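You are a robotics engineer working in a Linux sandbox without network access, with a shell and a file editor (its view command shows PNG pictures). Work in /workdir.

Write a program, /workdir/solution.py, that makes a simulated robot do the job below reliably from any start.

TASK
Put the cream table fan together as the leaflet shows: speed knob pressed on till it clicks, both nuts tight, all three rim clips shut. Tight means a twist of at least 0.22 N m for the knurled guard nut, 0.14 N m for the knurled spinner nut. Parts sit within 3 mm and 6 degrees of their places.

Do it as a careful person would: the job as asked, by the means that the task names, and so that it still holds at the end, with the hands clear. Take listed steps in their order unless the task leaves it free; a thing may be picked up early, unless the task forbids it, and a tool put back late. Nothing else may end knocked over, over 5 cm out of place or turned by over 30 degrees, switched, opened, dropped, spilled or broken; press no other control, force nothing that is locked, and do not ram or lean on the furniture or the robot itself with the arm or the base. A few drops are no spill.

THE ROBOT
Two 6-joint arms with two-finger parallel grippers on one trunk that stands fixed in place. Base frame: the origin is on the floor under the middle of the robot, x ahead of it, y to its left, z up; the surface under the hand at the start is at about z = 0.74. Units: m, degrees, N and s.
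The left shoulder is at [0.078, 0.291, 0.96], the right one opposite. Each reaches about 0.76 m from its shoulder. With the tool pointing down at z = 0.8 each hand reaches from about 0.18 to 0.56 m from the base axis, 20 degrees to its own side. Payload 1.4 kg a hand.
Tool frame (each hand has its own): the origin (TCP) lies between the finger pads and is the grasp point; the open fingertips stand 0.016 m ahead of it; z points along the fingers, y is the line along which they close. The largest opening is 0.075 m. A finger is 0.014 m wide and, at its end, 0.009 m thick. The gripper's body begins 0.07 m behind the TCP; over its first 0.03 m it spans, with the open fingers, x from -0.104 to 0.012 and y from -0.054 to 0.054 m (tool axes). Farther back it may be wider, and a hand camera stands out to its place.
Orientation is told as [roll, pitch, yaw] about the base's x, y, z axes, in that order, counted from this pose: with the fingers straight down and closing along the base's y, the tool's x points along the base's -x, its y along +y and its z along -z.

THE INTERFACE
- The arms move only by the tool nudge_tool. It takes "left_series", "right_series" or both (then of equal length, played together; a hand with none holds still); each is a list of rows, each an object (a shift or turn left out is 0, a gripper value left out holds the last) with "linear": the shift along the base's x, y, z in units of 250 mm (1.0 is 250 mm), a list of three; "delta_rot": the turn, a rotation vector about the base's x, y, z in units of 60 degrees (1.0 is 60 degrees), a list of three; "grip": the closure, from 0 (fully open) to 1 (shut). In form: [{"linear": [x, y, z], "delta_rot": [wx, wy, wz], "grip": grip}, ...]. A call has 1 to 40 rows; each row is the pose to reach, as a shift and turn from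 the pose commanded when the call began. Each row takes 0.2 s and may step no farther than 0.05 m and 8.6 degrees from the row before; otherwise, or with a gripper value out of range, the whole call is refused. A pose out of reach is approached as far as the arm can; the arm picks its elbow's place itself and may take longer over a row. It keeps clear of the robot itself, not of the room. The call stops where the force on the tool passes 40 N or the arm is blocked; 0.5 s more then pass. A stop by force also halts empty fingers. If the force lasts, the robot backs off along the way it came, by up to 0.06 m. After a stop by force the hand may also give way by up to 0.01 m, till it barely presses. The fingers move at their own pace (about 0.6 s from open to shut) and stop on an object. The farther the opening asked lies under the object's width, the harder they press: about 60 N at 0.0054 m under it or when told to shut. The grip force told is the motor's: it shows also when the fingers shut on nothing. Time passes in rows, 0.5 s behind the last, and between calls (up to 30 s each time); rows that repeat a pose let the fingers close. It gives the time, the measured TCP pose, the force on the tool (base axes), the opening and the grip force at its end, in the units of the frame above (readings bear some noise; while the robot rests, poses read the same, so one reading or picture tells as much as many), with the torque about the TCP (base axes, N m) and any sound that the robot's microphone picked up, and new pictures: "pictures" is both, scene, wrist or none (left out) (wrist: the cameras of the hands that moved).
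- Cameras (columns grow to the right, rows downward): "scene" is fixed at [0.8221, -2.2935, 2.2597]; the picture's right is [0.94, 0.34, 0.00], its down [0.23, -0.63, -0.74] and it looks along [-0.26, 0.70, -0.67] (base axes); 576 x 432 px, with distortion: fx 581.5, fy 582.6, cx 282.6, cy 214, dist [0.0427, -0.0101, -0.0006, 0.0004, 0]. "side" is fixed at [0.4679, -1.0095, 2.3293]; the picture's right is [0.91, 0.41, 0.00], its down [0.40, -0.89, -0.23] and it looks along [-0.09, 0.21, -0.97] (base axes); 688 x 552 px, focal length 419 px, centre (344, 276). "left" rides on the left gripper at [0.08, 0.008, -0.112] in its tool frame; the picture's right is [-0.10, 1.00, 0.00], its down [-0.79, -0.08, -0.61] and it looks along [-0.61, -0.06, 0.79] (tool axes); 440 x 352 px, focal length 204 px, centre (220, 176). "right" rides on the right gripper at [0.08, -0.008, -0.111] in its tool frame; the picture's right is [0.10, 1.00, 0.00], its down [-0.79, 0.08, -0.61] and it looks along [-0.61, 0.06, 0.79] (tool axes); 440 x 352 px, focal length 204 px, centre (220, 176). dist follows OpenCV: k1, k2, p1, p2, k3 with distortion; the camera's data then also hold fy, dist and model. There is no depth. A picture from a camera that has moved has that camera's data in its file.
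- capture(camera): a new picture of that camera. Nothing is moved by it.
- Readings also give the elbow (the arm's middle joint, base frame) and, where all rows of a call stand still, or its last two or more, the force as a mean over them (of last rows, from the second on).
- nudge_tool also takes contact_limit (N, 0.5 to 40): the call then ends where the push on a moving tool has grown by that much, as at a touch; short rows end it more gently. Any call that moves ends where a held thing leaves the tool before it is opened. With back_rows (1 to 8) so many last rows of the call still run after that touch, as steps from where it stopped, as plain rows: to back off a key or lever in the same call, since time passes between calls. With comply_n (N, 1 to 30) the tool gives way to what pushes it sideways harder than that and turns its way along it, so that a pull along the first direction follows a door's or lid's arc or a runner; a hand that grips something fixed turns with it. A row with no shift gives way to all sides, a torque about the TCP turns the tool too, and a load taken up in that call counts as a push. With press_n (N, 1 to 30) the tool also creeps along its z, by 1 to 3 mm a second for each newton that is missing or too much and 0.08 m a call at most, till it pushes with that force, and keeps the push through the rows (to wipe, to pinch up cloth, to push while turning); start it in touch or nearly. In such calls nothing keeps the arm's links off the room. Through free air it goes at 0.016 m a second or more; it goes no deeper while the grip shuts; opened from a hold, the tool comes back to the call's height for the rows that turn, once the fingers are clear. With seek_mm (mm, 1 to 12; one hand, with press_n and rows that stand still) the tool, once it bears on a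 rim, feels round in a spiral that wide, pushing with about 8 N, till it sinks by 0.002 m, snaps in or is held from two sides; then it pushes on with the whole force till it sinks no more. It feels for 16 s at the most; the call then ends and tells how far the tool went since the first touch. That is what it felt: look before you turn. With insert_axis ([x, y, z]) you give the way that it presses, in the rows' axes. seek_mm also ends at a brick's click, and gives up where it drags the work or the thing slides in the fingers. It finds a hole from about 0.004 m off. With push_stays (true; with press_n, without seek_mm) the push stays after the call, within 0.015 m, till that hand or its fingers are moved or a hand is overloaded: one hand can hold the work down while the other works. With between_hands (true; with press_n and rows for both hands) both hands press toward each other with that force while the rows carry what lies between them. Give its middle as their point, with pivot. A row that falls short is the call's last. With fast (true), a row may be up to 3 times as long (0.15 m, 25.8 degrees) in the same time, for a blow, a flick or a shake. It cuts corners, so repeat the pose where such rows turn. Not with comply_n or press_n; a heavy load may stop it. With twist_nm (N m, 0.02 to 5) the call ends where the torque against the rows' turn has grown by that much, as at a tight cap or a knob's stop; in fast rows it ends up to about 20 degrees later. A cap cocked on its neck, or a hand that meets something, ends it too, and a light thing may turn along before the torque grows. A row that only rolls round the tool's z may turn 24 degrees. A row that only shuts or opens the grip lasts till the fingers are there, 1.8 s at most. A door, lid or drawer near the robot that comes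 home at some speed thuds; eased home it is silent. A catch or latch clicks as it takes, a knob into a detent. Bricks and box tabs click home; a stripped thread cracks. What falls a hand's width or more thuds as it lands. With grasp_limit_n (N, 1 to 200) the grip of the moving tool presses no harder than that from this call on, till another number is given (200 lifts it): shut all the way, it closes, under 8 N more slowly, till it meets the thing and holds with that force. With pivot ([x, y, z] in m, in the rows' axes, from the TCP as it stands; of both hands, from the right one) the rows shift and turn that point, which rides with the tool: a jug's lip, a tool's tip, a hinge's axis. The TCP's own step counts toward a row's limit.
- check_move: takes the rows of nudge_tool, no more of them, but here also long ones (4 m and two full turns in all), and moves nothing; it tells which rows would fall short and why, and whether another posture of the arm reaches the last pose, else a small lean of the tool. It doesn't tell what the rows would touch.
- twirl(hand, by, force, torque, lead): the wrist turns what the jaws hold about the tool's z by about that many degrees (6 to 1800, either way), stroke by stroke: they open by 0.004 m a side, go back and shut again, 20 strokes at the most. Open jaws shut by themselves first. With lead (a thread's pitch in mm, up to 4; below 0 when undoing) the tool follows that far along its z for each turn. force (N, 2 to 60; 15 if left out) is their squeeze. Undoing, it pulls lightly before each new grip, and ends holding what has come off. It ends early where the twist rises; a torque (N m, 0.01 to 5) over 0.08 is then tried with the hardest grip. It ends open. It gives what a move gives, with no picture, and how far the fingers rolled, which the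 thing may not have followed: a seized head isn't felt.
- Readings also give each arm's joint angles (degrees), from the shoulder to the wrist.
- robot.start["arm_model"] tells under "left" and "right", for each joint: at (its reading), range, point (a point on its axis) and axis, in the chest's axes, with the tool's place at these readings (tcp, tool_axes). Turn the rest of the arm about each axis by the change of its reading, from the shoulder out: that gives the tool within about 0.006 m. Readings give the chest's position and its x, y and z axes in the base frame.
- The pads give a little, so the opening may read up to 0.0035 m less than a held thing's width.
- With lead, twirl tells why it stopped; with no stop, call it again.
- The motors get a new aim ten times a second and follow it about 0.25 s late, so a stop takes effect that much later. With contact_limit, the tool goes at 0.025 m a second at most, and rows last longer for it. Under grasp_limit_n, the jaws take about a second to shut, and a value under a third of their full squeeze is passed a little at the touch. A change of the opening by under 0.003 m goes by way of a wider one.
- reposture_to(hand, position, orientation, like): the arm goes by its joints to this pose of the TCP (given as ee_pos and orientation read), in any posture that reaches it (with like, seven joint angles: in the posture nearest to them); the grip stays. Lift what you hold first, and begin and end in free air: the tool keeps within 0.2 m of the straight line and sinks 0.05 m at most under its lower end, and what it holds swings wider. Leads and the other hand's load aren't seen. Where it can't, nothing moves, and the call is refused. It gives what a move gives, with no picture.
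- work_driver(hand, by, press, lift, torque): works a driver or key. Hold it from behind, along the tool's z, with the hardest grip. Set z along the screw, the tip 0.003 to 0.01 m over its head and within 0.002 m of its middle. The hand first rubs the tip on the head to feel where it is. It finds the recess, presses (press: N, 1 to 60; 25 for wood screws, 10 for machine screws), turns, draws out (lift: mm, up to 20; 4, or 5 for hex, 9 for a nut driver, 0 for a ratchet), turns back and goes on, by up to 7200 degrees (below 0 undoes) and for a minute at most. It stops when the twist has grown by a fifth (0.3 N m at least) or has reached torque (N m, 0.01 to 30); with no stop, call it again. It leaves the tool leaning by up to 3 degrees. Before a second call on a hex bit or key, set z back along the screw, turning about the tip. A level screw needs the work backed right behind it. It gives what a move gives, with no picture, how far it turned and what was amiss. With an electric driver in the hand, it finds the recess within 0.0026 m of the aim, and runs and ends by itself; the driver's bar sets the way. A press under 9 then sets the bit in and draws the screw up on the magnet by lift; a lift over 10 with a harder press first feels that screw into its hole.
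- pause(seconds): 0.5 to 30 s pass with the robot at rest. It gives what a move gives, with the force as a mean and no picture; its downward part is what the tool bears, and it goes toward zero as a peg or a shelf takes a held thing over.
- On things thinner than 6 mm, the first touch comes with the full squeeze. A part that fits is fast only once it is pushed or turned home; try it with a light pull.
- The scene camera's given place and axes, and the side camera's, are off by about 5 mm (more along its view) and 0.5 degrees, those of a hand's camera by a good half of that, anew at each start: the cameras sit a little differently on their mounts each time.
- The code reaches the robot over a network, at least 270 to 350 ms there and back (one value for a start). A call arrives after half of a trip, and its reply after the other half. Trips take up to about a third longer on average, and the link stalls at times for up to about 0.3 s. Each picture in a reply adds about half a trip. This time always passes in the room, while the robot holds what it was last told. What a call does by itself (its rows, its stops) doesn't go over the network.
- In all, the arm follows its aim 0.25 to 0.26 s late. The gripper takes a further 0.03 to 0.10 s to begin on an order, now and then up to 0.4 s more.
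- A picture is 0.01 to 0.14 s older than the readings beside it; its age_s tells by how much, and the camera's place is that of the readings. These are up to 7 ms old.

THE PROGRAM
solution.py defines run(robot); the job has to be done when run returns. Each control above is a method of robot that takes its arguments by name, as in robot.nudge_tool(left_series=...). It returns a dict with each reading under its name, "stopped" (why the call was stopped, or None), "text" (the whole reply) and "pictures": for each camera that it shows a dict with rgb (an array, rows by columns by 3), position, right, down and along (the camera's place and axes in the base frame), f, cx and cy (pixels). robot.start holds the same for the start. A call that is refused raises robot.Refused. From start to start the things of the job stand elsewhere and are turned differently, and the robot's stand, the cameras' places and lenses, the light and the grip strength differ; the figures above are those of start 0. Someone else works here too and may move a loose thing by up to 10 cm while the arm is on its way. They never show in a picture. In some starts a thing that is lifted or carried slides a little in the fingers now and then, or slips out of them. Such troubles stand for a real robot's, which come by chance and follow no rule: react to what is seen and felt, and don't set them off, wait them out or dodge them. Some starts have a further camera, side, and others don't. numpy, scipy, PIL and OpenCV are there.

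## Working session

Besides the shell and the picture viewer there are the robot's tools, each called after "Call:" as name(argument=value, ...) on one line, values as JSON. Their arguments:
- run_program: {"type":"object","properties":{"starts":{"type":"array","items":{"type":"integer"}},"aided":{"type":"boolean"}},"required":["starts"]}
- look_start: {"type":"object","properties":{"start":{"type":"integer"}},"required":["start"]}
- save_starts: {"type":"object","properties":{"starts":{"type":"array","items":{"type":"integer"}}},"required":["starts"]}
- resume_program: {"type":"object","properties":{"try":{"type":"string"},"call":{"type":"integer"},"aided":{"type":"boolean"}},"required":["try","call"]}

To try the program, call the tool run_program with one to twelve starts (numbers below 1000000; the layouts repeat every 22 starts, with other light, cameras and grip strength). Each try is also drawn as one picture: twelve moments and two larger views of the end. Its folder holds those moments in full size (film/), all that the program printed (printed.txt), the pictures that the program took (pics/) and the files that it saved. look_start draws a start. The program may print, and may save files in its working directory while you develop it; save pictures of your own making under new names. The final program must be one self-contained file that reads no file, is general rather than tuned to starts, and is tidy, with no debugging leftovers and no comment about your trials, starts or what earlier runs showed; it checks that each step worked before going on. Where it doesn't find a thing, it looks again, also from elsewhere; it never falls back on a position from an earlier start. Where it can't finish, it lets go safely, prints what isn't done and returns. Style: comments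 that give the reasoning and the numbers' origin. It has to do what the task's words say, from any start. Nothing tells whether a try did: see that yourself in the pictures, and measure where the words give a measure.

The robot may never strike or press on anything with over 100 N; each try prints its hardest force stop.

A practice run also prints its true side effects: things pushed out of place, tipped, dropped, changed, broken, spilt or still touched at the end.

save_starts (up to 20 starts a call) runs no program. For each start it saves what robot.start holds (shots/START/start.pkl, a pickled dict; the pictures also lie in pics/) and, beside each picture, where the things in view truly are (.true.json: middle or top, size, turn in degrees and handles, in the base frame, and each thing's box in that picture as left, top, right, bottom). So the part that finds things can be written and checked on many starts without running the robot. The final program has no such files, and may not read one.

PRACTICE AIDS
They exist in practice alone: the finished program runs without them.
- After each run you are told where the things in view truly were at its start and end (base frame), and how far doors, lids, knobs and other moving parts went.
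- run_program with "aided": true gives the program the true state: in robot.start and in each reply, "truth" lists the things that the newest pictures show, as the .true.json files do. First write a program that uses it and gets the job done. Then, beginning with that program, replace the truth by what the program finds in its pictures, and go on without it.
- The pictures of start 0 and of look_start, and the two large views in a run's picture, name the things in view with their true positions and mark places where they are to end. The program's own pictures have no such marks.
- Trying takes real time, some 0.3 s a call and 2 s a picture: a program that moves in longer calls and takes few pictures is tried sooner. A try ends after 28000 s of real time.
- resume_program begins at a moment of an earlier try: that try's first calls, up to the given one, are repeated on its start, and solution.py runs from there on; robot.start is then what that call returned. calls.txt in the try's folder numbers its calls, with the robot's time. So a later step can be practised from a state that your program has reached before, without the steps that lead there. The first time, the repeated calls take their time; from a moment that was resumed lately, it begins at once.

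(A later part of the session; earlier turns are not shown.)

```bash
cd /workdir; sed -n 290,540p src/i_build.py; cat src/e_shapes.py
```

```text
    def start_nut(self, arm, seat, top, stroke, clear):
        """Set the held nut on its thread and turn it till a light pull shows that the thread has taken it."""
        nut, entry = self.held(arm), top - seat[0][2]
        for _ in range(4):
            self.bring(arm, seat, clear, entry + 0.004)
            self.line(arm, *self.over(nut, seat, entry - 0.004), lead=self.pushing(1.0), step=0.002)
            self.park(self.other(arm))
            self.swing(arm, stroke, lead=(-0.003 * UP, np.eye(3)), swing=5, twist_nm=0.1)
            if not self.lift_off(arm, seat[0], clear):
                return self.lean_on(arm)
        raise Trouble(f"the thread does not take the {nut.name}")

    def regrip(self, arm, nut, row, azimuth, force, lead):
        """Swing the open hand back round a nut on the fan, and grip it there.

        The joints' friction is the same at each stroke: returns the lead that will make up for it next time."""
        centre = np.r_[self.fan.p[:2], nut.p[2]], np.eye(3)
        now = bearing(arm.pose()[1][:, 1]) - 90
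        p, R = compose(centre, pinch(np.linspace(azimuth - wrap(azimuth - now), azimuth, 30)[1:], LEANS[row], 0.0035))
        self.trace(arm, p, R, lead=lead)
        lead = self.lag(arm)
        if norm(arm.pose()[0] - p[-1]) > 0.0018:
            self.settle(arm, p[-1], R[-1], within=0.0015)
        self.grip(arm, 0, force, self.holds[nut].width)
        if not self.holds[nut].fills(arm.width):
            nut.strayed = True
            raise Trouble(f"the fingers did not get hold of the {nut.name}")
        return lead

    def measure_nut(self, arm, nut, place):
        """How high over its seat a nut is on its thread: as the hand's camera shows it, or else as reckoned."""
        views = [self.look(arm)]
        self.track_fan(views)
        self.place(nut, (np.r_[self.fan.p[:2], nut.p[2]], np.eye(3)))
        self.refit(nut, views, [0.0005, 0.0005, 0.002, 1, 1, 0])
        return self.offset(nut, place)[1]

    def screw_on(self, nut, place, top, tight):
        """Run a nut down its thread in strokes, and tighten it to well over `tight` (N m)."""
        clear, opening = SHAFT_TOP - place[2] + 0.012, self.holds[nut].width + 0.012
        stroke, ends = self.stroke_ease(nut, place)
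        if nut.on_fan:
            plan = best_of(self.pairing(arm, nut, ease, ease, 360) for arm, ease in ends.items())
            if not plan.mark:
                raise Trouble(f"no hand can turn the {nut.name}")
            arm, azimuth = plan.arm, self.fan.yaw + TURNS[plan.way]
            grasp = compose((np.r_[self.fan.p[:2], nut.p[2]], np.eye(3)), pinch(azimuth, LEANS[plan.row], 0.0035))
            self.send(arm, raised(grasp, clear - 0.01), opening)
            self.track_fan([self.look(arm)])
            self.line(arm, *grasp, step=0.01)
        else:
            plan = self.fetch(nut, ends, None)
            arm, azimuth = plan.arm, self.fan.yaw + TURNS[plan.way] + plan.turned
            self.start_nut(arm, (place, spin(plan.turned)), top, stroke, clear)
            self.leave(arm, opening)
        # Both threads have a pitch of 1.25 mm, so 10 mm of them take 8 turns.
        snug, lead, above = 0, NO_LEAD, 0.0     # snug: how many strokes on end have stopped on their twist
        for count in range(int(11 * 360 / stroke)):
            if snug or count % 4 == 0:
                above = self.measure_nut(arm, nut, place)
            if snug and above < 0.0015 * snug:
                self.regrip(arm, nut, plan.row, azimuth, 50, lead)
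                # Pushing down keeps the fan from turning along. Slow rows keep the stop from coming late.
                self.lean_on(arm, 4.0)
                reply = self.swing(arm, min(stroke, 50), push=4.0, swing=1.5, twist_nm=1.6 * tight)
                self.let_go(arm, opening)
                if "torque" in (reply["stopped"] or ""):
                    self.draw_back(arm)
                    if self.measure_nut(arm, nut, place) < 0.003:
                        return
                    raise Trouble(f"the {nut.name} has jammed above its seat")
                snug = min(snug, 1)
            else:
                lead = self.regrip(arm, nut, plan.row, azimuth, 20, lead)
                reply = self.swing(arm, stroke, lead=(-0.0005 * UP, np.eye(3)), swing=7 if above > 0.003 else 5, twist_nm=0.075)
                snug = snug + 1 if "torque" in (reply["stopped"] or "") else 0
                self.grip(arm, opening)
                self.place(nut, raised(nut.pose, -0.00125 * stroke / 360 * (not snug)))
        raise Trouble(f"the {nut.name} does not get tight")

    # ------------------------------------------------------------ front guard and clips

    def fit_front_guard(self):
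        self.put_on(self.front, FRONT_SEAT, 120, FRONT_CLEAR, 0.006)

    def clip_views(self):
        """Pictures of the clips, from above and as far as can be from outside: the cage then hides the least."""
        views = []
        for arm in self.arms:
            self.park(self.other(arm))
            for clip in CLIP_TURNS:
                outward = self.front.pose[1] @ heading(clip)
                if self.watch(arm, self.front.at(spin(clip) @ HINGE), lambda sight: -2 * np.abs(sight[:, 2] + 0.75) - sight @ outward,
                              through=[self.front, self.rear]):
                    views.append(self.look(arm))
        if not (views and self.refit(self.front, views, [0.003, 0.003, 0.001, 1, 1, 0], FAR[2:])):
            raise Trouble("the front guard is not to be seen on the fan")
        self.track_clips(views, 66)
        # The guard sits on the rear one, so the fan is wherever the guard is; its base tells how it is turned.
        seen = self.front.pose
        guess = seen[0] - FRONT_SEAT, self.fan.pose[1]
        found = fit(self.fan.shape, views, guess, [0.001, 0.001, 0.001, 0, 0, 3], FAR[2:], self.covers(self.fan))
        self.place(self.fan, found.pose if found.support > THERE else guess)
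        self.place(self.front, seen)
        return views

    def is_shut(self, clip, views):
        """Whether the views would show a clip's tab if it were open, and do not."""
        marks, pixels = (table[0] for table in tab_marks(views, self.front.pose, [clip], CLIP_ANGLES, self.blue_covers()))
        return pixels[-1] > 40 and marks[1:].max() < max(marks[0], TAB_SEEN)

    def turn_front(self, degrees):
        """Turn the front guard on the rim, by its cap."""
        guard, hold = self.front, self.holds[self.front]
        ends = self.seat_ease(guard, FRONT_SEAT, 0.025)
        plan = best_of(self.pairing(arm, guard, np.roll(ease, 1, 1), np.minimum(ease, np.roll(ease, 2, 1)), 360) for arm, ease in ends.items())
        if not plan.mark:
            raise Trouble("no hand can turn the front guard")
        arm = plan.arm
        grasp = lambda height: raised(compose((guard.p, self.fan.pose[1]), hold.pose(plan.row, plan.way - 1)), height)
        self.send(arm, grasp(0.025), hold.opening)
        self.line(arm, *grasp(0.005), step=0.01)
        self.settle(arm, *grasp(0), within=0.001)
        self.grip(arm, 0, 20, hold.width)
        self.swing(arm, -degrees, lead=self.lag(arm), swing=2)
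        self.let_go(arm, hold.opening)
        self.place(guard, (guard.p, guard.pose[1] @ spin(degrees)))
        self.draw_back(arm)

    def square_front(self):
        """See that the front guard has a clip at the fan's back, as in the leaflet; returns the last pictures."""
        for _ in range(4):
            views = self.clip_views()
            askew = wrap(self.front.yaw - self.fan.yaw, 120)
            if abs(askew) < 2.5:
                return views
            self.turn_front(-askew)
        raise Trouble("the front guard stays turned off its place")

    def on_arc(self, clip, R, angle, radius=ARC):
        """Where the TCP is when the fingertips stand at an angle from straight below a clip's hinge."""
        local = HINGE + radius * about([0, -1, 0], np.asarray(angle, float)) @ -UP
        return self.front.at(local @ spin(clip).T) - apply(R, KNUCKLE)

    def pusher(self, arm, clip):
        """The tool axes with which a hand best pushes a clip shut, and a mark for them."""
        azimuth, lean, roll = grid(self.facing(arm, self.front.p) + np.arange(-120, 121, 10.0), np.arange(0, 91, 10.0), np.arange(-90, 91, 45.0))
        R = tool(azimuth, lean, roll)
        dome = self.front.bodies[:-len(CLIP_TURNS)]
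        obstacles = self.known_obstacles(arm, [self.front]) + [self.clutter, lambda points: self.front.distance(points, dome)]
        margin, room = np.full(len(R), 99.0), np.full(len(R), 1.0)
        for angle, radius in ((150, 0.045), (150, ARC), (90, ARC), (30, ARC), (60, 0.04)):
            q = arm.solve(self.on_arc(clip, R, angle, radius), R)
            margin = np.minimum(margin, arm.margin(q))
            good = (margin > 5) & (room > 0.001)
            centres, radii = arm_balls(arm, q[good], 0)
            behind = np.r_[np.tile(FINGER_POINTS[:, 2], 2) < 0.004, np.ones(len(radii) - FINGER_COUNT, bool)]
            room[good] = np.minimum(room[good], clearance(obstacles, centres[:, behind], radii[behind]))
        inward = unit(-self.front.pose[1] @ heading(clip) - UP)
        marks = 2 + R[:, :, 2] @ inward + 60 * np.minimum(room, 0.012) + np.minimum(margin, 20) / 40 - 0.001 * np.abs(roll)
        marks *= (margin > 5) & (room > 0.001)
        return marks.max(), arm, R[marks.argmax()]

    def push_clip(self, clip, last):
        """Swing a clip down with the shut fingertips, to the angle `last`. It takes 1 to 2 N."""
        mark, arm, R = max((self.pusher(arm, clip) for arm in self.arms), key=lambda way: way[0])
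        if not mark:
            raise Trouble("no hand reaches one of the clips")
        self.send(arm, (self.on_arc(clip, R, 150, 0.045), R), 0.0)
        views = [self.look(arm)]    # the last push may have turned the guard
        if self.refit(self.front, views, [0.0015, 0.0015, 0.0007, 0, 0, 0]):
            self.track_clips(views, 12)
        self.line(arm, self.on_arc(clip, R, 150, 0.025), R, step=0.01)
        self.settle(arm, self.on_arc(clip, R, 150), R, within=0.001)
        lead = self.lag(arm)
        for angles in np.array_split(np.linspace(150, last, 25)[1:], 4):
            self.trace(arm, self.on_arc(clip, R, angles), np.array([R] * len(angles)), lead=lead, step=0.003)
        self.line(arm, self.on_arc(clip, R, 60, 0.04), R, step=0.01)

    def shut_clips(self):
        self.square_front()
        open_clips = CLIP_TURNS
        for last in (25, 20, 15, 15):
            for clip in open_clips:
                self.push_clip(clip, last)
            views = self.square_front()
            open_clips = [clip for clip in CLIP_TURNS if not self.is_shut(clip, views)]
            if not open_clips:
                return
        raise Trouble("a clip stays open")

    # ------------------------------------------------------------ failures

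    def clear_hands(self):
        """Put back what a hand still holds, or leave it on the fan if it is fast there, and park both."""
        for arm in self.arms:
            part = self.held(arm)
            if part:
                self.park(self.other(arm))
            if part and norm((part.p - self.fan.at(STEM if part is self.knob else UP))[:2]) < 0.01:
                place = relative(self.fan.pose, part.pose)[0]
                if not self.lift_off(arm, place, (STEM_TOP + 0.01 if part is self.knob else 0.225) - place[2]):
                    self.leave(arm)
                    self.draw_back(arm)
        for arm in sorted(self.arms, key=lambda arm: self.held(arm) is not None):
            if self.held(arm):
                self.set_down(arm, self.taken_from)
            elif 0.002 < arm.width and arm.gripping:
                self.let_go(arm, min(OPEN, arm.width + 0.02))
                self.draw_back(arm)
            self.park(arm)

    def persist(self, step, tries=5):
        """Do a step; after a failure clear the hands, find what has strayed, and do it again."""
        for attempt in range(tries):
            try:
                if attempt:
                    self.clear_hands()
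                for thing in self.things:
                    if thing.strayed:
                        self.find_again(thing)
                return step()
            except Trouble as why:
                print(f"{step.__name__}: {why}")
                trouble = why
                if self.last_pick:
                    self.last_pick[0].shun(self.last_pick[1])
        raise trouble


def run(robot):
    fitter = Fitter(robot)
    steps = [("the speed knob", fitter.fit_knob), ("the rear guard", fitter.fit_rear_guard),
             ("the guard nut", fitter.fit_guard_nut), ("the propeller", fitter.fit_propeller),
             ("the spinner nut", fitter.fit_spinner), ("the front guard", fitter.fit_front_guard),
             ("the rim clips", fitter.shut_clips)]
    try:
        fitter.take_stock()
        while steps:
            fitter.persist(steps[0][1])
            steps.pop(0)
        print("The fan is put together.")
    except Trouble as why:
        print(f"Giving up: {why}. Not done: {', '.join(name for name, _ in steps)}.")
    for _ in range(3):
        try:
            return fitter.clear_hands()
        except Trouble as why:
            print(f"Clearing the hands: {why}")


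# ---------------------------------------------------------------- the fan and its parts
# Sizes in m, measured in close pictures of the hands' cameras. Each thing has its origin in the
# middle of its foot; the fan has it under the shaft, with x along the hinge and the nose at -y.

STEM = np.array([0.0, -0.0976, 0.023])      # foot of the knob's stem
STEM_TOP = 0.033
FACE = 0.1495                               # the motor's face
PIN = 0.027                                 # a pin stands so far to either side on the face, along x
BOSS_TOP = 0.163                            # thread of the guard nut
COLLAR_TOP = 0.1675                         # the propeller rests here
SHAFT_TOP = 0.2025                          # thread of the spinner nut
BLADE = np.array([[17, -8, 3], [50, -35, 5], [63, -32, 7], [74, -16, 10], [76.5, -1, 12.5], [74, 21, 15.5],
                  [66, 37, 18.5], [49.5, 45.5, 23], [20, 7, 22]]) / 1000
CLIP_TURNS = (90.0, 210.0, 330.0)           # the first clip goes to the fan's back
CAP = lathe((0.0247, 0.0437), (0.0247, 0.054), (0.022, 0.0565))    # on the front guard
CAGE = np.array([0.0935, 0.0935, 0.056])                            # half axes of the two guards together
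HINGE = np.array([0.0955, 0.0, 0.006])      # of a clip that lies along x
CLIP_ANGLES = np.array([0.0, 28, 40, 55, 70, 85, 100, 110])     # from under 25 degrees a clip snaps shut


class Thing:
    """A part: how it looks, what room it takes and where it is."""

    def __init__(self, name, shape, sign, bodies, radius, height, period=None, turn_in=None, extra=()):
        self.name, self.shape, self.sign, self.bodies = name, shape, sign, bodies
        self.radius, self.height = radius, height
        self.period = period    # degrees after which it looks the same; None for a round thing
        self.turn_in = turn_in  # tells the turn of a thing whose outline does not
        self.pose = None
        self.strayed = False    # it is no longer at its pose
        self.holder = None      # the arm that holds it
        self.in_hand = self.as_gripped = None   # its pose in that tool's frame: now, and when gripped or after a slide
        self.on_fan = None      # its pose in the fan's frame, once it has been put there
        self.outline = np.concatenate([cloud[::1 + len(cloud) // 30] for cloud in shape.solids + shape.marks + list(extra)])
        self.span = norm(self.outline[:, :2]).max() + 0.005

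    @property
    def p(self):
        return self.pose[0]

    @property
    def yaw(self):
        return float(bearing(self.pose[1][:, 0]))

    @property
    def tilt(self):
        return float(np.degrees(np.arccos(min(self.pose[1][2, 2], 1))))

    def at(self, local):
        return self.pose[0] + np.asarray(local) @ self.pose[1].T

    def distance(self, points, bodies=None):
        local = (points - self.pose[0]) @ self.pose[1]
        # Far from the thing, its distance need not be exact.
        found = np.maximum(norm(local[..., :2]) - self.span, local[..., 2] - self.height)
        near = found < 0.12
        found[near] = np.min([body(local[near]) for body in bodies or self.bodies], 0)
        return found

    def covers(self):
        return [self.at(solid) for solid in self.shape.solids]


def make_fan():
    base = np.r_[lathe((0.0626, 0.001), (0.0626, 0.013), (0.0606, 0.0226)),
                 lathe((0.0344, 0.001), (0.0344, 0.013), (0.0322, 0.0226), centre=(0, -0.0876))]
    motor = lathe((0.035, 0.072), (0.041, 0.088), (0.041, 0.143), (0.0385, FACE))
    yoke = [block((s * 0.0425, s * 0.0485), (-0.0118, 0.0118), (0.0226, 0.117)) for s in (1, -1)]
    hinge = [lathe((0.0096, s * 0.0485), (0.0096, s * 0.0563))[:, [2, 0, 1]] + [0, 0, 0.1043] for s in (1, -1)]
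    shape = Shape([base, motor, lathe((0.0036, COLLAR_TOP), (0.0036, SHAFT_TOP))] + yoke,
                  hinge + [lathe((0.0145, FACE), (0.0145, BOSS_TOP)),
                           lathe((0.003, STEM[2]), (0.003, STEM_TOP), centre=STEM[:2])],
                  [(circle(0.0385, FACE), 1)])
    bodies = [tube(0, 0.063, 0, 0.023), tube(0, 0.049, 0, 0.023, (0, -0.044)), tube(0, 0.035, 0, 0.023, (0, -0.088)),
              tube(0, 0.003, 0, STEM_TOP, STEM[:2]), tube(0, 0.041, 0.07, FACE), tube(0, 0.015, 0.1, BOSS_TOP),
              tube(0, 0.004, 0.1, SHAFT_TOP), box([0, 0, 0.06], [0.057, 0.012, 0.057])]
    sign = Sign(0.02, CREAM, [base], limit=0.3)
    return Thing("fan", shape, sign, bodies, 0.063, SHAFT_TOP, 360)


def make_knob():
    shape = Shape([lathe((0.0133, 0.0008), (0.0133, 0.0165), (0.0122, 0.018))], rings=[(circle(0.0122, 0.018), 0)])
    return Thing("speed knob", shape, Sign(0.014, BLUE, shape.solids), [tube(0, 0.0133, 0, 0.018)], 0.0133, 0.018)


def pin_holes_turn(views, pose, turns, covers):
    """By which of the turns the rear guard lies off a pose: its two pin holes are darker than the plate round them."""
    spots = np.r_[circle(0.0012, 0.0015, (PIN, 0))[::6], circle(0.005, 0.0015, (PIN, 0))[::6]]
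    points = pose[0] + spots @ inverse(pose[1] @ spin(np.r_[turns, turns + 180]))
    light = np.array([tint_at([view], points, LIGHT, covers) for view in views])
    dark = np.clip(np.nan_to_num(light[..., 6:].mean(2) - light[..., :6].mean(2)), -0.2, 0.2)
    return summit(turns, dark.reshape(-1, len(turns)).sum(0))


def make_rear_guard():
    pin_holes = [(circle(0.0024, 0.0015, (x, 0)), -1) for x in (PIN, -PIN)]
    shape = Shape(marks=[lathe((0.0899, 0.0315), (0.0899, 0.033))],
                  rings=[(circle(0.0364, 0.0015), 1), (circle(0.0147, 0.0015), -1), (circle(0.0847, 0.032), -1),
                         (circle(0.0599, 0.0024), WIRE), (circle(0.0768, 0.0116), WIRE)] + pin_holes)
    bodies = [tube(0, 0.066, 0, 0.004), tube(0.066, 0.08, 0.002, 0.014), tube(0.08, 0.09, 0.012, 0.034)]
    sign = Sign(0.0015, LIGHT, [circle(0.0364, 0)], holes=[circle(0.0147, 0)])
    return Thing("rear guard", shape, sign, bodies, 0.09, 0.034, 180, pin_holes_turn, [circle(0.06, 0), circle(0.077, 0.01)])


def make_guard_nut():
    shape = Shape([lathe((0.0221, 0), (0.0221, 0.0148))], rings=[(circle(0.0156, 0.0148), 0)])
    return Thing("guard nut", shape, Sign(0.012, -LIGHT, shape.solids), [tube(0, 0.0222, 0, 0.015)], 0.0222, 0.015)


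def make_propeller():
    shape = Shape([lathe((0.0198, 0), (0.0198, 0.0255))] + [BLADE @ spin(a).T for a in (0, 120, 240)],
                  rings=[(circle(0.0198, 0.0255), 0), (circle(0.0037, 0.0255), -1)])
    # A blade is steep at the hub and flattens outward: two slabs stand for it.
    slabs = [box(spin(a) @ [x, y, 0.013], half, spin(a) @ about([1, 0, 0], slope)) for a in (0, 120, 240)
             for x, y, half, slope in ((0.028, 0, [0.01, 0.018, 0.001], 35), (0.057, 0.004, [0.02, 0.04, 0.002], 13))]
    return Thing("propeller", shape, Sign(0.015, BLUE, shape.solids), [tube(0, 0.02, 0, 0.0255)] + slabs, 0.077, 0.0255, 120)


def make_spinner():
    shape = Shape([lathe((0.015, 0.0016), (0.0158, 0.0139), (0.0121, 0.019))], rings=[(circle(0.0121, 0.019), 0)])
    sign = Sign(0.015, CREAM, [circle(0.015, 0)], limit=0.25)
    return Thing("spinner nut", shape, sign, [tube(0, 0.0152, 0, 0.019)], 0.0152, 0.019)


TAB_SEEN = 0.45     # a tab in plain sight gets a mark of 0.6 to 0.9, and the bench or the floor under 0.3


def tab_marks(views, pose, bearings, angles, covers):
    """How a clip's tab would stand out (-1 to 1), for each bearing on the guard and each angle; and from how many pixels.

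    At an angle of 0 the tab hangs down from its hinge, shut. It is blue, or white in glare."""
    # Rows across the tab, which is 16 mm wide: two points beside it, five on it, and two beside it.
    across, along = np.meshgrid([-13, -11.5, -6, -3, 0, 3, 6, 11.5, 13], np.linspace(-17, -5, 5))
    tab = np.c_[0 * across.ravel(), across.ravel(), along.ravel()] / 1000
    R = spin(bearings)[:, None] @ about([0, -1, 0], np.asarray(angles, float))
    local = ((spin(bearings) @ HINGE)[:, None, None] + tab @ inverse(R)).reshape(R.shape[:2] + across.shape + (3,))
    points = pose[0] + local @ pose[1].T
    marks, pixels = np.zeros((2,) + R.shape[:2])
    for view in views:
        tint = tint_at([view], points.reshape(-1, len(tab), 3), 1.5 * BLUE + LIGHT, covers).reshape(points.shape[:-1])
        contrast = tint[..., 2:7].mean(-1) - np.maximum(tint[..., :2].mean(-1), tint[..., 7:].mean(-1))
        # Nothing counts that is seen through the cage, for which an ellipsoid stands.
        sight = pose[1].T @ (view.p - pose[0]) - local[..., 4, :]
        start, way = local[..., 4, :] / CAGE, unit(sight / CAGE)
        contrast[norm(start + np.maximum(-(start * way).sum(-1), 0)[..., None] * way) < 1] = np.nan
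        area = 0.016 * 0.018 * np.abs((unit(sight) * R[..., None, :, 0]).sum(-1)) * (view.f / norm(sight)) ** 2
        marks += (area * np.nan_to_num(np.clip(contrast / 0.25, -1, 1))).mean(-1)
        pixels += (area * np.isfinite(contrast)).mean(-1)
    return marks / (pixels + 40), pixels      # a few pixels prove little


def tabs_turn(views, pose, turns, covers):
    """By which of the turns the front guard lies off a pose: only its clips show that, whether open or shut."""
    marks = [tab_marks(views, pose, turns + clip, CLIP_ANGLES, covers)[0].max(1) for clip in CLIP_TURNS]
    marks = np.maximum(marks, 0).sum(0)
    return summit(turns, marks) if marks.max() > TAB_SEEN else None


def make_front_guard():
    shape = Shape(marks=[CAP, lathe((0.0927, 0.0008), (0.0927, 0.0062))],
                  rings=[(circle(0.058, 0.0388), WIRE), (circle(0.0772, 0.0279), WIRE)])
    dome = [(0.0935, 0.007), (0.087, 0.019), (0.079, 0.029), (0.068, 0.035), (0.055, 0.041), (0.036, 0.044), (0.025, 0.0565)]
    clips = [box(spin(a) @ [0.106, 0, 0.008], [0.013, 0.009, 0.007], spin(a)) for a in CLIP_TURNS]
    sign = Sign(0.0565, BLUE, [circle(0.0235, 0)])
    tab_ends = [block([0.115], (-0.009, 0.009), (0.004, 0.014)) @ spin(a).T for a in CLIP_TURNS]
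    return Thing("front guard", shape, sign, [tube(0, r, 0, z) for r, z in dome] + clips, 0.0935, 0.0565, 120, tabs_turn, tab_ends)
```

```bash
cd /workdir; cat src/d_fit.py src/d_tint.py; cat dev/trace.py; cat dev/st.py
```

```text
# ---------------------------------------------------------------- fitting shapes to pictures

def circle(radius, z, centre=(0.0, 0.0)):
    count = 72 if radius > 0.03 else 36
    return heading(np.arange(count) * 360 / count) * radius + [*centre, z]


def lathe(*profile, centre=(0.0, 0.0)):
    return np.concatenate([circle(radius, z, centre) for radius, z in profile])


def block(x, y, z):
    return np.array([[a, b, c] for a in x for b in y for c in z])


def hull_of(pixels):
    """Indices of the convex outline, in the order in which (dy, -dx) points outward."""
    return cv2.convexHull(pixels.astype(np.float32), clockwise=False, returnPoints=False)[:, 0]


def inside(outline, pixels, grow):
    """Which pixels lie in a convex outline that is grown by so many pixels."""
    sides = unit(np.roll(outline, -1, 0) - outline)
    normals = np.c_[sides[:, 1], -sides[:, 0]]
    return (pixels @ normals.T - (outline * normals).sum(1)).max(1) < grow


def hand_solids(tool_pose, width):
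    """Convex pieces of a hand: each finger in two parts, the body and the motor."""
    finger = FINGER_POINTS + [0, width / 2, 0]
    parts = [piece * [1, side, 1] for side in (1, -1)
             for piece in (finger[finger[:, 2] > -0.045], finger[finger[:, 2] < -0.035])]
    parts += [block((-0.104, 0.012), (-0.054, 0.054), (-0.056, -0.09)),
              lathe((0.03, -0.09), (0.03, -0.2), centre=(-0.044, 0))]
    return [tool_pose[0] + part @ tool_pose[1].T for part in parts]


def gripper_mask(view, grow):
    """Pixels that the camera's own gripper covers."""
    mask = np.zeros(view.rgb.shape[:2], np.uint8)
    for solid in hand_solids(view.tool(), view.width):
        cv2.fillConvexPoly(mask, cv2.convexHull(view.project(solid).round().astype(np.int32)), 1)
    return cv2.dilate(mask, np.ones((2 * grow + 1,) * 2, np.uint8)) > 0


class Shape:
    """What a thing shows to a camera, in its own frame (z up from its foot).

    solids: convex clouds of points; the outline of their union counts.
    marks:  convex clouds that stand out from the solids by their colour.
    rings:  flat closed curves, each with what to expect of the brightness: +1 brighter inside,
            -1 darker inside, 0 either, WIRE a thin bright line."""

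    def __init__(self, solids=(), marks=(), rings=()):
        self.solids, self.marks, self.rings = list(solids), list(marks), list(rings)

    def contour(self, view, pose, covers):
        """Visible contour points (own frame), their outward normals in the picture, and their kinds."""
        place = lambda points: pose[0] + points @ pose[1].T

        def outline(points):
            pixels = view.project(points)
            return pixels[hull_of(pixels)], norm(points.mean(0) - view.p)

        in_front = lambda points: ((points - view.p) @ view.R[:, 2]).min() > 0.03
        blinds = [outline(c) for c in covers if in_front(c)]
        own = [outline(place(s)) for s in self.solids]
        found = [np.zeros((0, 6))]
        items = [(s, 0) for s in self.solids + self.marks] + self.rings
        for k, (points, kind) in enumerate(items):
            if not in_front(place(points)):
                continue
            pixels = view.project(place(points))
            order = hull_of(pixels)
            order = np.r_[order, order[0]]
            length = np.r_[0, np.cumsum(norm(np.diff(pixels[order], axis=0)))]
            at = np.arange(0.5, length[-1], max(1.5, length[-1] / 150))
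            walk = lambda values, s: np.stack([np.interp(s % length[-1], length, c) for c in values[order].T], 1)
            local = walk(points, at)
            world = place(local)
            where, tangent = view.project(world), unit(walk(pixels, at + 1) - walk(pixels, at - 1))
            keep = ((where > 4) & (where < np.array(view.rgb.shape[1::-1]) - 5)).all(1)
            keep[keep] = ~view.covered()[where[keep, 1].astype(int), where[keep, 0].astype(int)]
            for shade, depth in blinds:
                keep &= ~(inside(shade, where, 1) & (norm(world - view.p) > depth - 0.01))
            for j, (shade, depth) in enumerate(own):
                if k < len(own) and j != k:
                    keep &= ~inside(shade, where, 1)
                elif len(own) <= k < len(own) + len(self.marks):
                    keep &= ~(inside(shade, where, 1) & (norm(place(points).mean(0) - view.p) > depth + 0.004))
            found.append(np.c_[local, tangent[:, 1], -tangent[:, 0], np.full(len(at), kind)][keep])
        found = np.concatenate(found)
        return found[:, :3], found[:, 3:5], found[:, 5]


WIRE = 2


def find_edges(view, pixels, normals, kinds, reach):
    """How far along each normal the best edge lies (pixels), and how strong it is."""
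    steps = np.arange(-reach - 2, reach + 2.01, 0.5)
    spots = pixels[:, None] + steps[:, None] * normals[:, None]
    along = normals[:, None, ::-1] * [1, -1]
    profile = sum(cv2.remap(view.levels(), (spots + s * along).astype(np.float32), None, cv2.INTER_CUBIC,
                            borderMode=cv2.BORDER_REPLICATE) for s in (-0.7, 0, 0.7)) / 3
    slope = profile[:, 4:-2] - profile[:, 2:-4]
    light = profile.mean(2)
    ridge = light[:, 3:-3] - (light[:, :-6] + light[:, 6:]) / 2
    kinds = kinds[:, None]
    # A change of hue counts double: cream and the bench may be equally bright.
    mean = slope.mean(2)
    strength = np.sqrt(mean ** 2 + 4 * slope.var(2))
    strength = np.where(kinds == 0, strength, np.where(kinds == WIRE, ridge, strength * (kinds * mean < 0)))
    steps = steps[3:-3]
    peak = (strength[:, 1:-1] >= strength[:, :-2]) & (strength[:, 1:-1] > strength[:, 2:])
    worth = peak * np.sqrt(np.maximum(strength[:, 1:-1], 0)) * np.exp(-0.5 * (steps[1:-1] / reach) ** 2)
    row, best = np.arange(len(pixels)), worth.argmax(1) + 1
    a, b, c = (strength[row, best + d] for d in (-1, 0, 1))
    offset = steps[best] + 0.5 * np.clip((a - c) / np.minimum(2 * (a - 2 * b + c), -1e-6), -0.5, 0.5)
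    return offset, b * (worth.max(1) > 0)


class Fit:
    """A pose found by fit(), with the share of the visible contour that the pictures bear out."""

    def __init__(self, pose, support):
        self.pose, self.support = pose, support


EDGE = 6.0      # grey levels per pixel from which a change is an edge, not grain


def fit(shape, views, guess, doubt, reaches, covers=(), axes=np.eye(3), pivot=None):
    """Move a shape from a guessed pose till its contours lie on the edges in the views.

    doubt: how far the guess may be off along the three axes (m) and about them (degrees), at a pivot.
    reaches: how far (pixels) edges are sought, round by round."""
    p, R = guess
    to_pivot = np.eye(6)
    if pivot is not None:
        to_pivot[3:, :3] = np.cross(np.eye(3), pivot - p)
    axes = to_pivot @ np.kron(np.eye(2), axes)
    # Glare swells or shrinks a whole outline by half a pixel; each view gets a term for that.
    pull = np.eye(6 + len(views)) / 0.5 ** 2
    pull[:6, :6] = axes / np.maximum(np.r_[doubt[:3], np.radians(doubt[3:])], 1e-6) ** 2 @ axes.T
    for reach in reaches:
        slopes, offsets, strengths, owners = [], [], [], []
        for k, view in enumerate(views):
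            local, normals, kinds = shape.contour(view, (p, R), list(covers) + view.others)
            if len(local) < 6:
                continue
            lever = local @ R.T
            offset, strength = find_edges(view, view.project(p + lever), normals, kinds, reach)
            seen = (p + lever - view.p) @ view.R
            by_shift = np.c_[normals, -(normals * seen[:, :2]).sum(1) / seen[:, 2]] * (view.f / seen[:, 2:]) @ view.R.T
            slopes.append(np.c_[by_shift, np.cross(lever, by_shift), kinds != WIRE])
            offsets.append(offset)
            strengths.append(strength)
            owners.append(np.full(len(local), k))
        if not slopes:
            return Fit(guess, 0.0)
        slopes, offsets, strengths, owners = map(np.concatenate, (slopes, offsets, strengths, owners))
        J = np.c_[slopes[:, :6], slopes[:, 6:] * (owners[:, None] == np.arange(len(views)))]
        away = np.r_[p - guess[0], rotvec(R @ guess[1].T), np.zeros(len(views))]
        step = np.zeros(J.shape[1])
        for tolerance in np.geomspace(reach, reach / 4, 4):
            # Neighbouring contour points err together, so each counts as good to a pixel only.
            weight = np.clip(strengths / (2 * EDGE), 0, 1) ** 2 / (1 + ((offsets - J @ step) / tolerance) ** 2) ** 2
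            step = np.linalg.solve(J.T @ (J * weight[:, None]) + pull, J.T @ (weight * offsets) - pull @ away)
        p, R = p + step[:3], turn(step[3:6]) @ R
    good = (np.abs(offsets - J @ step) < 0.8) & (strengths > EDGE)
    return Fit((p, R), good.sum() / max(len(good), 30))     # a scrap of contour proves nothing


# ---------------------------------------------------------------- finding things by their colour

BLUE, LIGHT = np.eye(2)
CREAM = 0.6 * LIGHT - BLUE


def tint_at(views, points, mix, covers=()):
    """A mix of blueness and brightness at a table of points: the median over the views, NaN where none sees.

    Glare, and whatever stands higher or lower than the points, falls elsewhere in each view and drops out."""
    seen = []
    for view in views:
        logs = np.log(view.levels() + 12)       # as logarithms, to which the exposure only adds
        image = (mix[0] * (logs[..., 2] - logs[..., 0]) + mix[1] * logs.mean(2)).astype(np.float32)
        image[view.hidden(covers)] = np.nan
        pixels = np.clip(view.project(points), -9, 9999).astype(np.float32)
        seen.append(cv2.remap(image, pixels, None, cv2.INTER_LINEAR, borderValue=np.nan))
    seen = np.sort(seen, 0)
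    count = np.isfinite(seen).sum(0, keepdims=True)
    return (np.take_along_axis(seen, (count - 1) // 2, 0) + np.take_along_axis(seen, count // 2, 0))[0] / 2


def summit(places, marks):
    """The middle of the highest peak in a series of marks; None where there is no peak."""
    best = marks.argmax()
    if marks[best] <= max(np.median(marks), marks[0], marks[-1], 0):
        return None
    weight = np.maximum(marks - (marks[best] + np.median(marks)) / 2, 0) * (np.abs(places - places[best]) < 7)
    return float(weight @ places / weight.sum())


class Sign:
    """Level patches at one height of a thing that stand out from their surroundings by a tint."""

    CELL = 0.0025   # of the map in which they are sought: about a pixel at the distance of the bench

    def __init__(self, height, mix, patches, holes=(), limit=2.0):
        self.height, self.mix, self.patches, self.holes = height, mix, patches, holes
        self.limit = limit      # to the contrast that counts: else anything gaudy would outdo a pale part

    def stencil(self, yaw):
        """Masks of the patches, and of them together with a band round them."""
        size = max(norm(patch[:, :2]).max() for patch in self.patches)
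        band = int(np.clip(0.7 * size, 0.01, 0.02) / self.CELL)
        half = int(size / self.CELL) + band + 1
        inner = np.zeros((2 * half + 1,) * 2, np.uint8)
        for value, clouds in ((1, self.patches), (0, self.holes)):
            for cloud in clouds:
                cells = (cloud @ spin(yaw).T)[:, 1::-1] / self.CELL + half
                cv2.fillConvexPoly(inner, cv2.convexHull(cells.round().astype(np.int32)), value)
        window = cv2.dilate(inner, cv2.getStructuringElement(cv2.MORPH_ELLIPSE, (2 * band + 1,) * 2))
        return inner.astype(np.float32), window.astype(np.float32)

    def search(self, views, yaws, allowed, covers):
        """The likeliest places on the bench, best first: likeness (up to 1) and pose of each."""
        x, y = np.meshgrid(np.arange(0.1, 0.95, self.CELL), np.arange(-0.6, 0.6, self.CELL), indexing="ij")
        feet = np.stack([x, y, np.full_like(x, TABLE)], -1)
        image = tint_at(views, feet + self.height * UP, self.mix, covers)
        known = np.isfinite(image).astype(np.float32)
        image = self.limit * np.tanh(np.nan_to_num(image - np.nanmedian(image)) / self.limit)
        total = lambda values, mask: cv2.filter2D(values, -1, mask, borderType=cv2.BORDER_CONSTANT)
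        best, best_yaw = np.zeros(x.shape), np.zeros(x.shape)
        for yaw in yaws:
            # The correlation between the stencil and the map, over the cells that were seen.
            inner, window = self.stencil(yaw)
            count = total(known, window) + 1e-3
            share, mean = total(known, inner) / count, total(image, window) / count
            spread = total(image ** 2, window) / count - mean ** 2 + 0.05 ** 2     # a faint likeness is none
            likeness = (total(image, inner) / count - share * mean) / np.sqrt(np.maximum(share * (1 - share) * spread, 1e-6))
            likeness *= count > 0.7 * window.sum()
            best_yaw[likeness > best] = yaw
            best = np.maximum(best, likeness)
        peaks = (best == cv2.dilate(best, np.ones((11, 11)))) & (best > 0.3)
        peaks[peaks] = allowed(feet[peaks])
        return [(best[peaks][k], (feet[peaks][k], spin(best_yaw[peaks][k]))) for k in np.argsort(-best[peaks])]


# ======== development tracing (not part of the final program)
import pickle as _pickle, time as _time, traceback as _tb
NAMES={'fan':'cream table fan','speed knob':'speed knob','rear guard':'rear guard','guard nut':'knurled guard nut','propeller':'blue propeller','spinner nut':'knurled spinner nut','front guard':'front guard'}
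np.set_printoptions(linewidth=220,suppress=True,precision=3)
def mm(v): return (np.asarray(v,float)*1000).round(1)
class T:
    out=None; depth=0; n=0; clock=0; truth={}; fresh=set(); frame=None; b=None; hook=None
def say(*a):
    print('%4d %5.0f '%(T.n,T.clock)+'  '*T.depth+' '.join(str(x) for x in a),file=T.out,flush=True)
def extra(r):
    return ' | '.join(l for l in r['text'].split('\n') if l.strip() and not l.startswith(('left_','right_','chest','clock','left joints','right joints','truth')))[:300]
class Rec:
    def __init__(s,robot,file):
        s.r=robot; s.Refused=robot.Refused; s.start=robot.start; s.f=file; T.n=-1; s.keep('start',{},s.start)
    def keep(s,name,kw,r):
        T.n+=1; T.clock=r.get('clock',T.clock)
        if s.f:
            d=dict(r); d['pictures']={c:{k:v for k,v in p.items() if k!='rgb'} for c,p in (r.get('pictures') or {}).items()}
            _pickle.dump((name,kw,d),s.f); s.f.flush()
        t=r.get('truth') or []
        if isinstance(t,dict): t=t.get('things',[])
        T.fresh=(T.fresh if name=='capture' else set())|({x['name'] for x in t} if r.get('pictures') else set())
        for x in t: T.truth[x['name']]=x
        if name=='nudge_tool':
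            e=extra(r); h='left' if 'left_series' in kw else 'right'
            if e or r['stopped']: say('!!',h,r['stopped'],'|',e,'F',r[h+'_wrist_force'],'T',r[h+'_torque'])
        if T.hook: T.hook()
    def __getattr__(s,name):
        def f(**kw):
            r=getattr(s.r,name)(**kw); s.keep(name,kw,r); return r
        return f
def raw_truth(t):
    x=T.truth.get(NAMES[t.name])
    if not x: return None
    c=np.array(x['centre'])
    if t.name=='fan': c=c+0.03*heading(x['yaw']+90)
    return np.r_[c[:2],x['foot_top_z'][0]],x['yaw']+(6 if t.name=='propeller' else 0),x['tilt']
def true_of(t):
    r=raw_truth(t)
    if r is None or T.frame is None: return None
    a,s=T.frame; return spin(a)@r[0]+s,r[1]+a,r[2]
def vs(t):
    if t.pose is None: return 'None'
    s='%s y%.1f t%.1f'%(mm(t.p),t.yaw,t.tilt); r=true_of(t)
    if r and NAMES[t.name] in T.fresh:
        s+=' err%s'%mm(t.p-r[0])+(' y%.1f'%wrap(t.yaw-r[1],t.period) if t.period else '')+' tt%s'%r[2]
        f=T.b.fan
        if t is not f and NAMES['fan'] in T.truth and norm((t.p-f.p)[:2])<0.12 and (t.holder or t.on_fan):
            a,c=raw_truth(t),raw_truth(f); s+=' | on fan %s true %s y%.0f'%(mm(relative(f.pose,t.pose)[0]),mm(spin(-c[1])@(a[0]-c[0])),a[1]-c[1])
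    return s
def brief(x):
    if isinstance(x,(Thing,Arm)): return x.name
    if isinstance(x,Plan): return 'Plan(%.2f %s row%d way%d turn%d)'%(x.mark,x.arm and x.arm.name,x.row,x.way,x.turned)
    if isinstance(x,Drag): return 'Drag(%.2f %s %s %s)'%(x.mark,x.arm.name,mm(x.spot[:2]),mm(x.hubs[-1]-x.hubs[0]))
    if isinstance(x,(float,np.floating)): return '%.4g'%x
    if isinstance(x,np.ndarray): return str(x) if x.size<4 else '.'
    if isinstance(x,View): return 'v'
    if isinstance(x,dict): return 'stopped' if x.get('stopped') else '{}'
    if isinstance(x,(tuple,list)): return '('+','.join(map(brief,x[:7]))+')'
    if callable(x): return 'f'
    return str(x)
def traced(name,enter=False,more=None):
    if not hasattr(Fitter,name): return
    f=getattr(Fitter,name)
    def g(s,*a,**k):
        head=name+'('+','.join(map(brief,a))+')'; t0=_time.process_time()
        if enter: say(head); T.depth+=1
        try: r=f(s,*a,**k)
        except Trouble as e:
            T.depth-=enter; say('XX',name,e); raise
        T.depth-=enter; dt=_time.process_time()-t0
        if not enter or r is not None or more: say('=' if enter else head,'->',brief(r),more(s,r,*a) if more else '','cpu%.0f'%dt if dt>3 else '')
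        return r
    g.__name__=name; setattr(Fitter,name,g)
for n in 'fit_knob fit_rear_guard fit_guard_nut fit_propeller fit_spinner fit_front_guard shut_clips clear_hands look_ahead fetch pick relay set_down drag find_again bring align lower feel_in lift_off put_on start_nut clip_views turn_front push_clip rescue touch shift make_room'.split(): traced(n,True)
for n in 'plan_drag watch settle seated is_shut measure_nut stroke_ease pusher'.split(): traced(n)
for n in 'confirm locate'.split(): traced(n,more=lambda s,r,t,*a:vs(t))
traced('refit',more=lambda s,r,t,*a:vs(t))
traced('track_fan',more=lambda s,r,*a:vs(s.fan))
traced('track_load',more=lambda s,r,arm,*a:vs(s.held(arm)))
traced('grip',more=lambda s,r,arm,*a:'w%s F%s'%(mm(arm.width),r[arm.name+'_grasp_force']))
traced('swing',more=lambda s,r,arm,*a:'T%s az%.0f'%(r[arm.name+'_torque'],bearing(arm.pose()[1][:,1])-90))
traced('track_clips',more=lambda s,r,*a:vs(s.front))
traced('lean_on',more=lambda s,r,arm,*a:'p%s F%s'%(mm(arm.pose()[0]),r[arm.name+'_wrist_force']))
traced('go',more=lambda s,r,arm,pose:'off%s lag%s'%(mm(arm.pose()[0]-pose[0]),mm(arm.aim[0]-arm.read[0])))
def _stock(s,r):
    if T.truth:
        ts=[t for t in s.things if raw_truth(t)]; A=np.array([raw_truth(t)[0] for t in ts]); B=np.array([t.p for t in ts]); a,b=A-A.mean(0),B-B.mean(0)
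        ang=np.degrees(np.arctan2(np.cross(a,b)[:,2].sum(),(a*b)[:,:2].sum())); T.frame=ang,B.mean(0)-spin(ang)@A.mean(0); T.fresh=set(NAMES.values())
        say('frame',ang.round(2),mm(T.frame[1]))
    for t in s.things: say(t.name,vs(t))
    return ''
traced('take_stock',True,_stock)
_fit=fit
_rd=relief_distance
def relief_distance(top):
    np.save('clutter.npy',top.astype('u1')); return _rd(top)
def dump(*x):
    if T.dump: _pickle.dump((T.n,)+x,T.dump); T.dump.flush()
def _state():
    b=T.b; ch=lambda c:(c.home,c.limits,c.points,c.axes,c.tcp,c.frame)
    return dict(things={t.name:(t.pose,t.holder and t.holder.name,t.in_hand,t.on_fan,t.strayed) for t in b.things},arms=[(ch(a.levelled),a.errors,a.q,a.trailing,a.read,a.width) for a in b.arms],
                truth=dict(T.truth),fresh=set(T.fresh),frame=T.frame,area=b.area)
def _views(views): return [{**{k:x for k,x in v.__dict__.items() if k in('q','trailing','width','read_tool','f','centre','read','p','R','n')},'hand':v.arm.name,'others':[o.astype('f4') for o in v.others]} for v in views]
_look=Fitter.look
def _l(s,arm):
    v=_look(s,arm); v.n=T.n; return v
Fitter.look=_l
_locate=Fitter.locate
def _lo(s,thing,views,*a,**k):
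    dump('locate',thing.name,_views(views),a,k,_state(),None); T.quiet=True
    try: return _locate(s,thing,views,*a,**k)
    finally: T.quiet=False
Fitter.locate=_lo
T.dump=None; T.quiet=False
def fit(shape,views,guess,doubt,reaches,covers=(),axes=np.eye(3),pivot=None):
    r=_fit(shape,views,guess,doubt,reaches,covers,axes,pivot); name=next((t.name for t in T.b.things if t.shape is shape),'head')
    if not T.quiet: dump('fit',name,_views(views),(guess,doubt,reaches,[c.astype('f4') for c in covers],axes),(r.pose,r.support),_state())
    say('  fit',name,len(views),'s%.2f'%r.support,mm(r.pose[0]-guess[0]),np.degrees(rotvec(r.pose[1]@guess[1].T)).round(1))
    return r
def tell_truth(s,things):
    if not T.truth: return
    s.robot.capture(camera='scene')
    for t in things:
        x=T.truth.get(NAMES[t.name]); f=raw_truth(s.fan)
        if x: say('TRUTH',t.name,'fresh' if x['name'] in T.fresh else 'old',x['centre'],'z',x['foot_top_z'],'yaw',x['yaw'],'tilt',x['tilt'],'from fan',mm(spin(-f[1])@(np.array(x['centre'])-f[0])))
_clear=Fitter.clear_hands
def _cl(s):
    tell_truth(s,[t for t in s.things if t.strayed or t.holder]); return _clear(s)
_cl.__name__='clear_hands'; Fitter.clear_hands=_cl
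class Enough(BaseException): pass
_again=Fitter.find_again
def _ag(s,thing):
    try: return _again(s,thing)
    except Trouble:
        T.lost+=1
        if T.truth and T.lost>=LOST:
            tell_truth(s,[thing]); raise Enough
        raise
T.lost=0; LOST=2
Fitter.find_again=_ag
_init=Fitter.__init__
def _i(s,robot): T.b=s; _init(s,robot)
Fitter.__init__=_i
def stop_after(name):
    f=getattr(Fitter,name)
    def g(s,*a):
        try: f(s,*a)
        finally: raise Enough
    g.__name__=name; setattr(Fitter,name,g)
_run=run
def run(robot):
    T.out=open('trace.txt','w'); T.dump=open('dump.pkl','wb'); t0=_time.time()
    try: _run(Rec(robot,open('log.pkl','wb')))
    except Enough: print('ended early: lost')
    finally: print('calls',T.n,'clock',T.clock,'real %.0f cpu %.0f'%(_time.time()-t0,_time.process_time()))
"states from dump.pkl: D=dumps(run); b=build(run,entry,cls); views(run,b,entry)"
import sys,pickle,glob,os; sys.path.insert(0,'/workdir/dev')
from dry import *
from again import log,folder,tile,numbers,show
def dumps(run):
    D=[]; f=open(folder(run)+'/dump.pkl','rb')
    while True:
        try: D.append(pickle.load(f))
        except Exception: return D
def at(D,n,name=None,kind=None): return [d for d in D if d[0]<=n and name in(None,d[2]) and kind in(None,d[1])][-1]
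_L={}
def LOG(run):
    if run not in _L: _L[run]=log(run)
    return _L[run]
class Start:
    Refused=ZeroDivisionError
    def __init__(s,run):
        s.start=dict(LOG(run)[0][2]); s.start['pictures']={c:dict(p,rgb=np.zeros((352,440,3),np.uint8)) for c,p in s.start['pictures'].items()}
def build(run,D,d,cls=Dry):
    b=cls(Start(run)); s=d[6]
    for a,(ch,err,q,tr,read,w) in zip(b.arms,s['arms']):
        a.levelled=Chain(*ch); a.set_errors(err); a.q,a.trailing,a.read,a.width=q,tr,read,w; a.aim=read
    for t in b.things:
        t.pose,h,t.in_hand,t.on_fan,t.strayed=s['things'][t.name][:5]; t.holder=h and getattr(b,h); t.as_gripped=t.in_hand
    b.area=s['area']; f=folder(run)+'/clutter.npy'
    if os.path.exists(f): b.clutter=relief_distance(np.load(f).astype('f4'))
    b.truth,b.frame=s['truth'],s['frame']
    return b
def picture(run,n,hand):
    L=LOG(run); k=numbers(run)[sum(bool(x[2]['pictures']) for x in L[:n])]
    return cv2.imread(folder(run)+f'/pics/{k}_{hand}.png')[...,::-1].copy()
def views(run,b,d):
    out=[]
    for s in d[3]:
        v=View.__new__(View); v.__dict__.update(s); v.arm=getattr(b,s['hand']); v.rgb=picture(run,s['n'],s['hand']); v._levels=v._covered=None; out.append(v)
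    return out
import core; core.fit=fit
```

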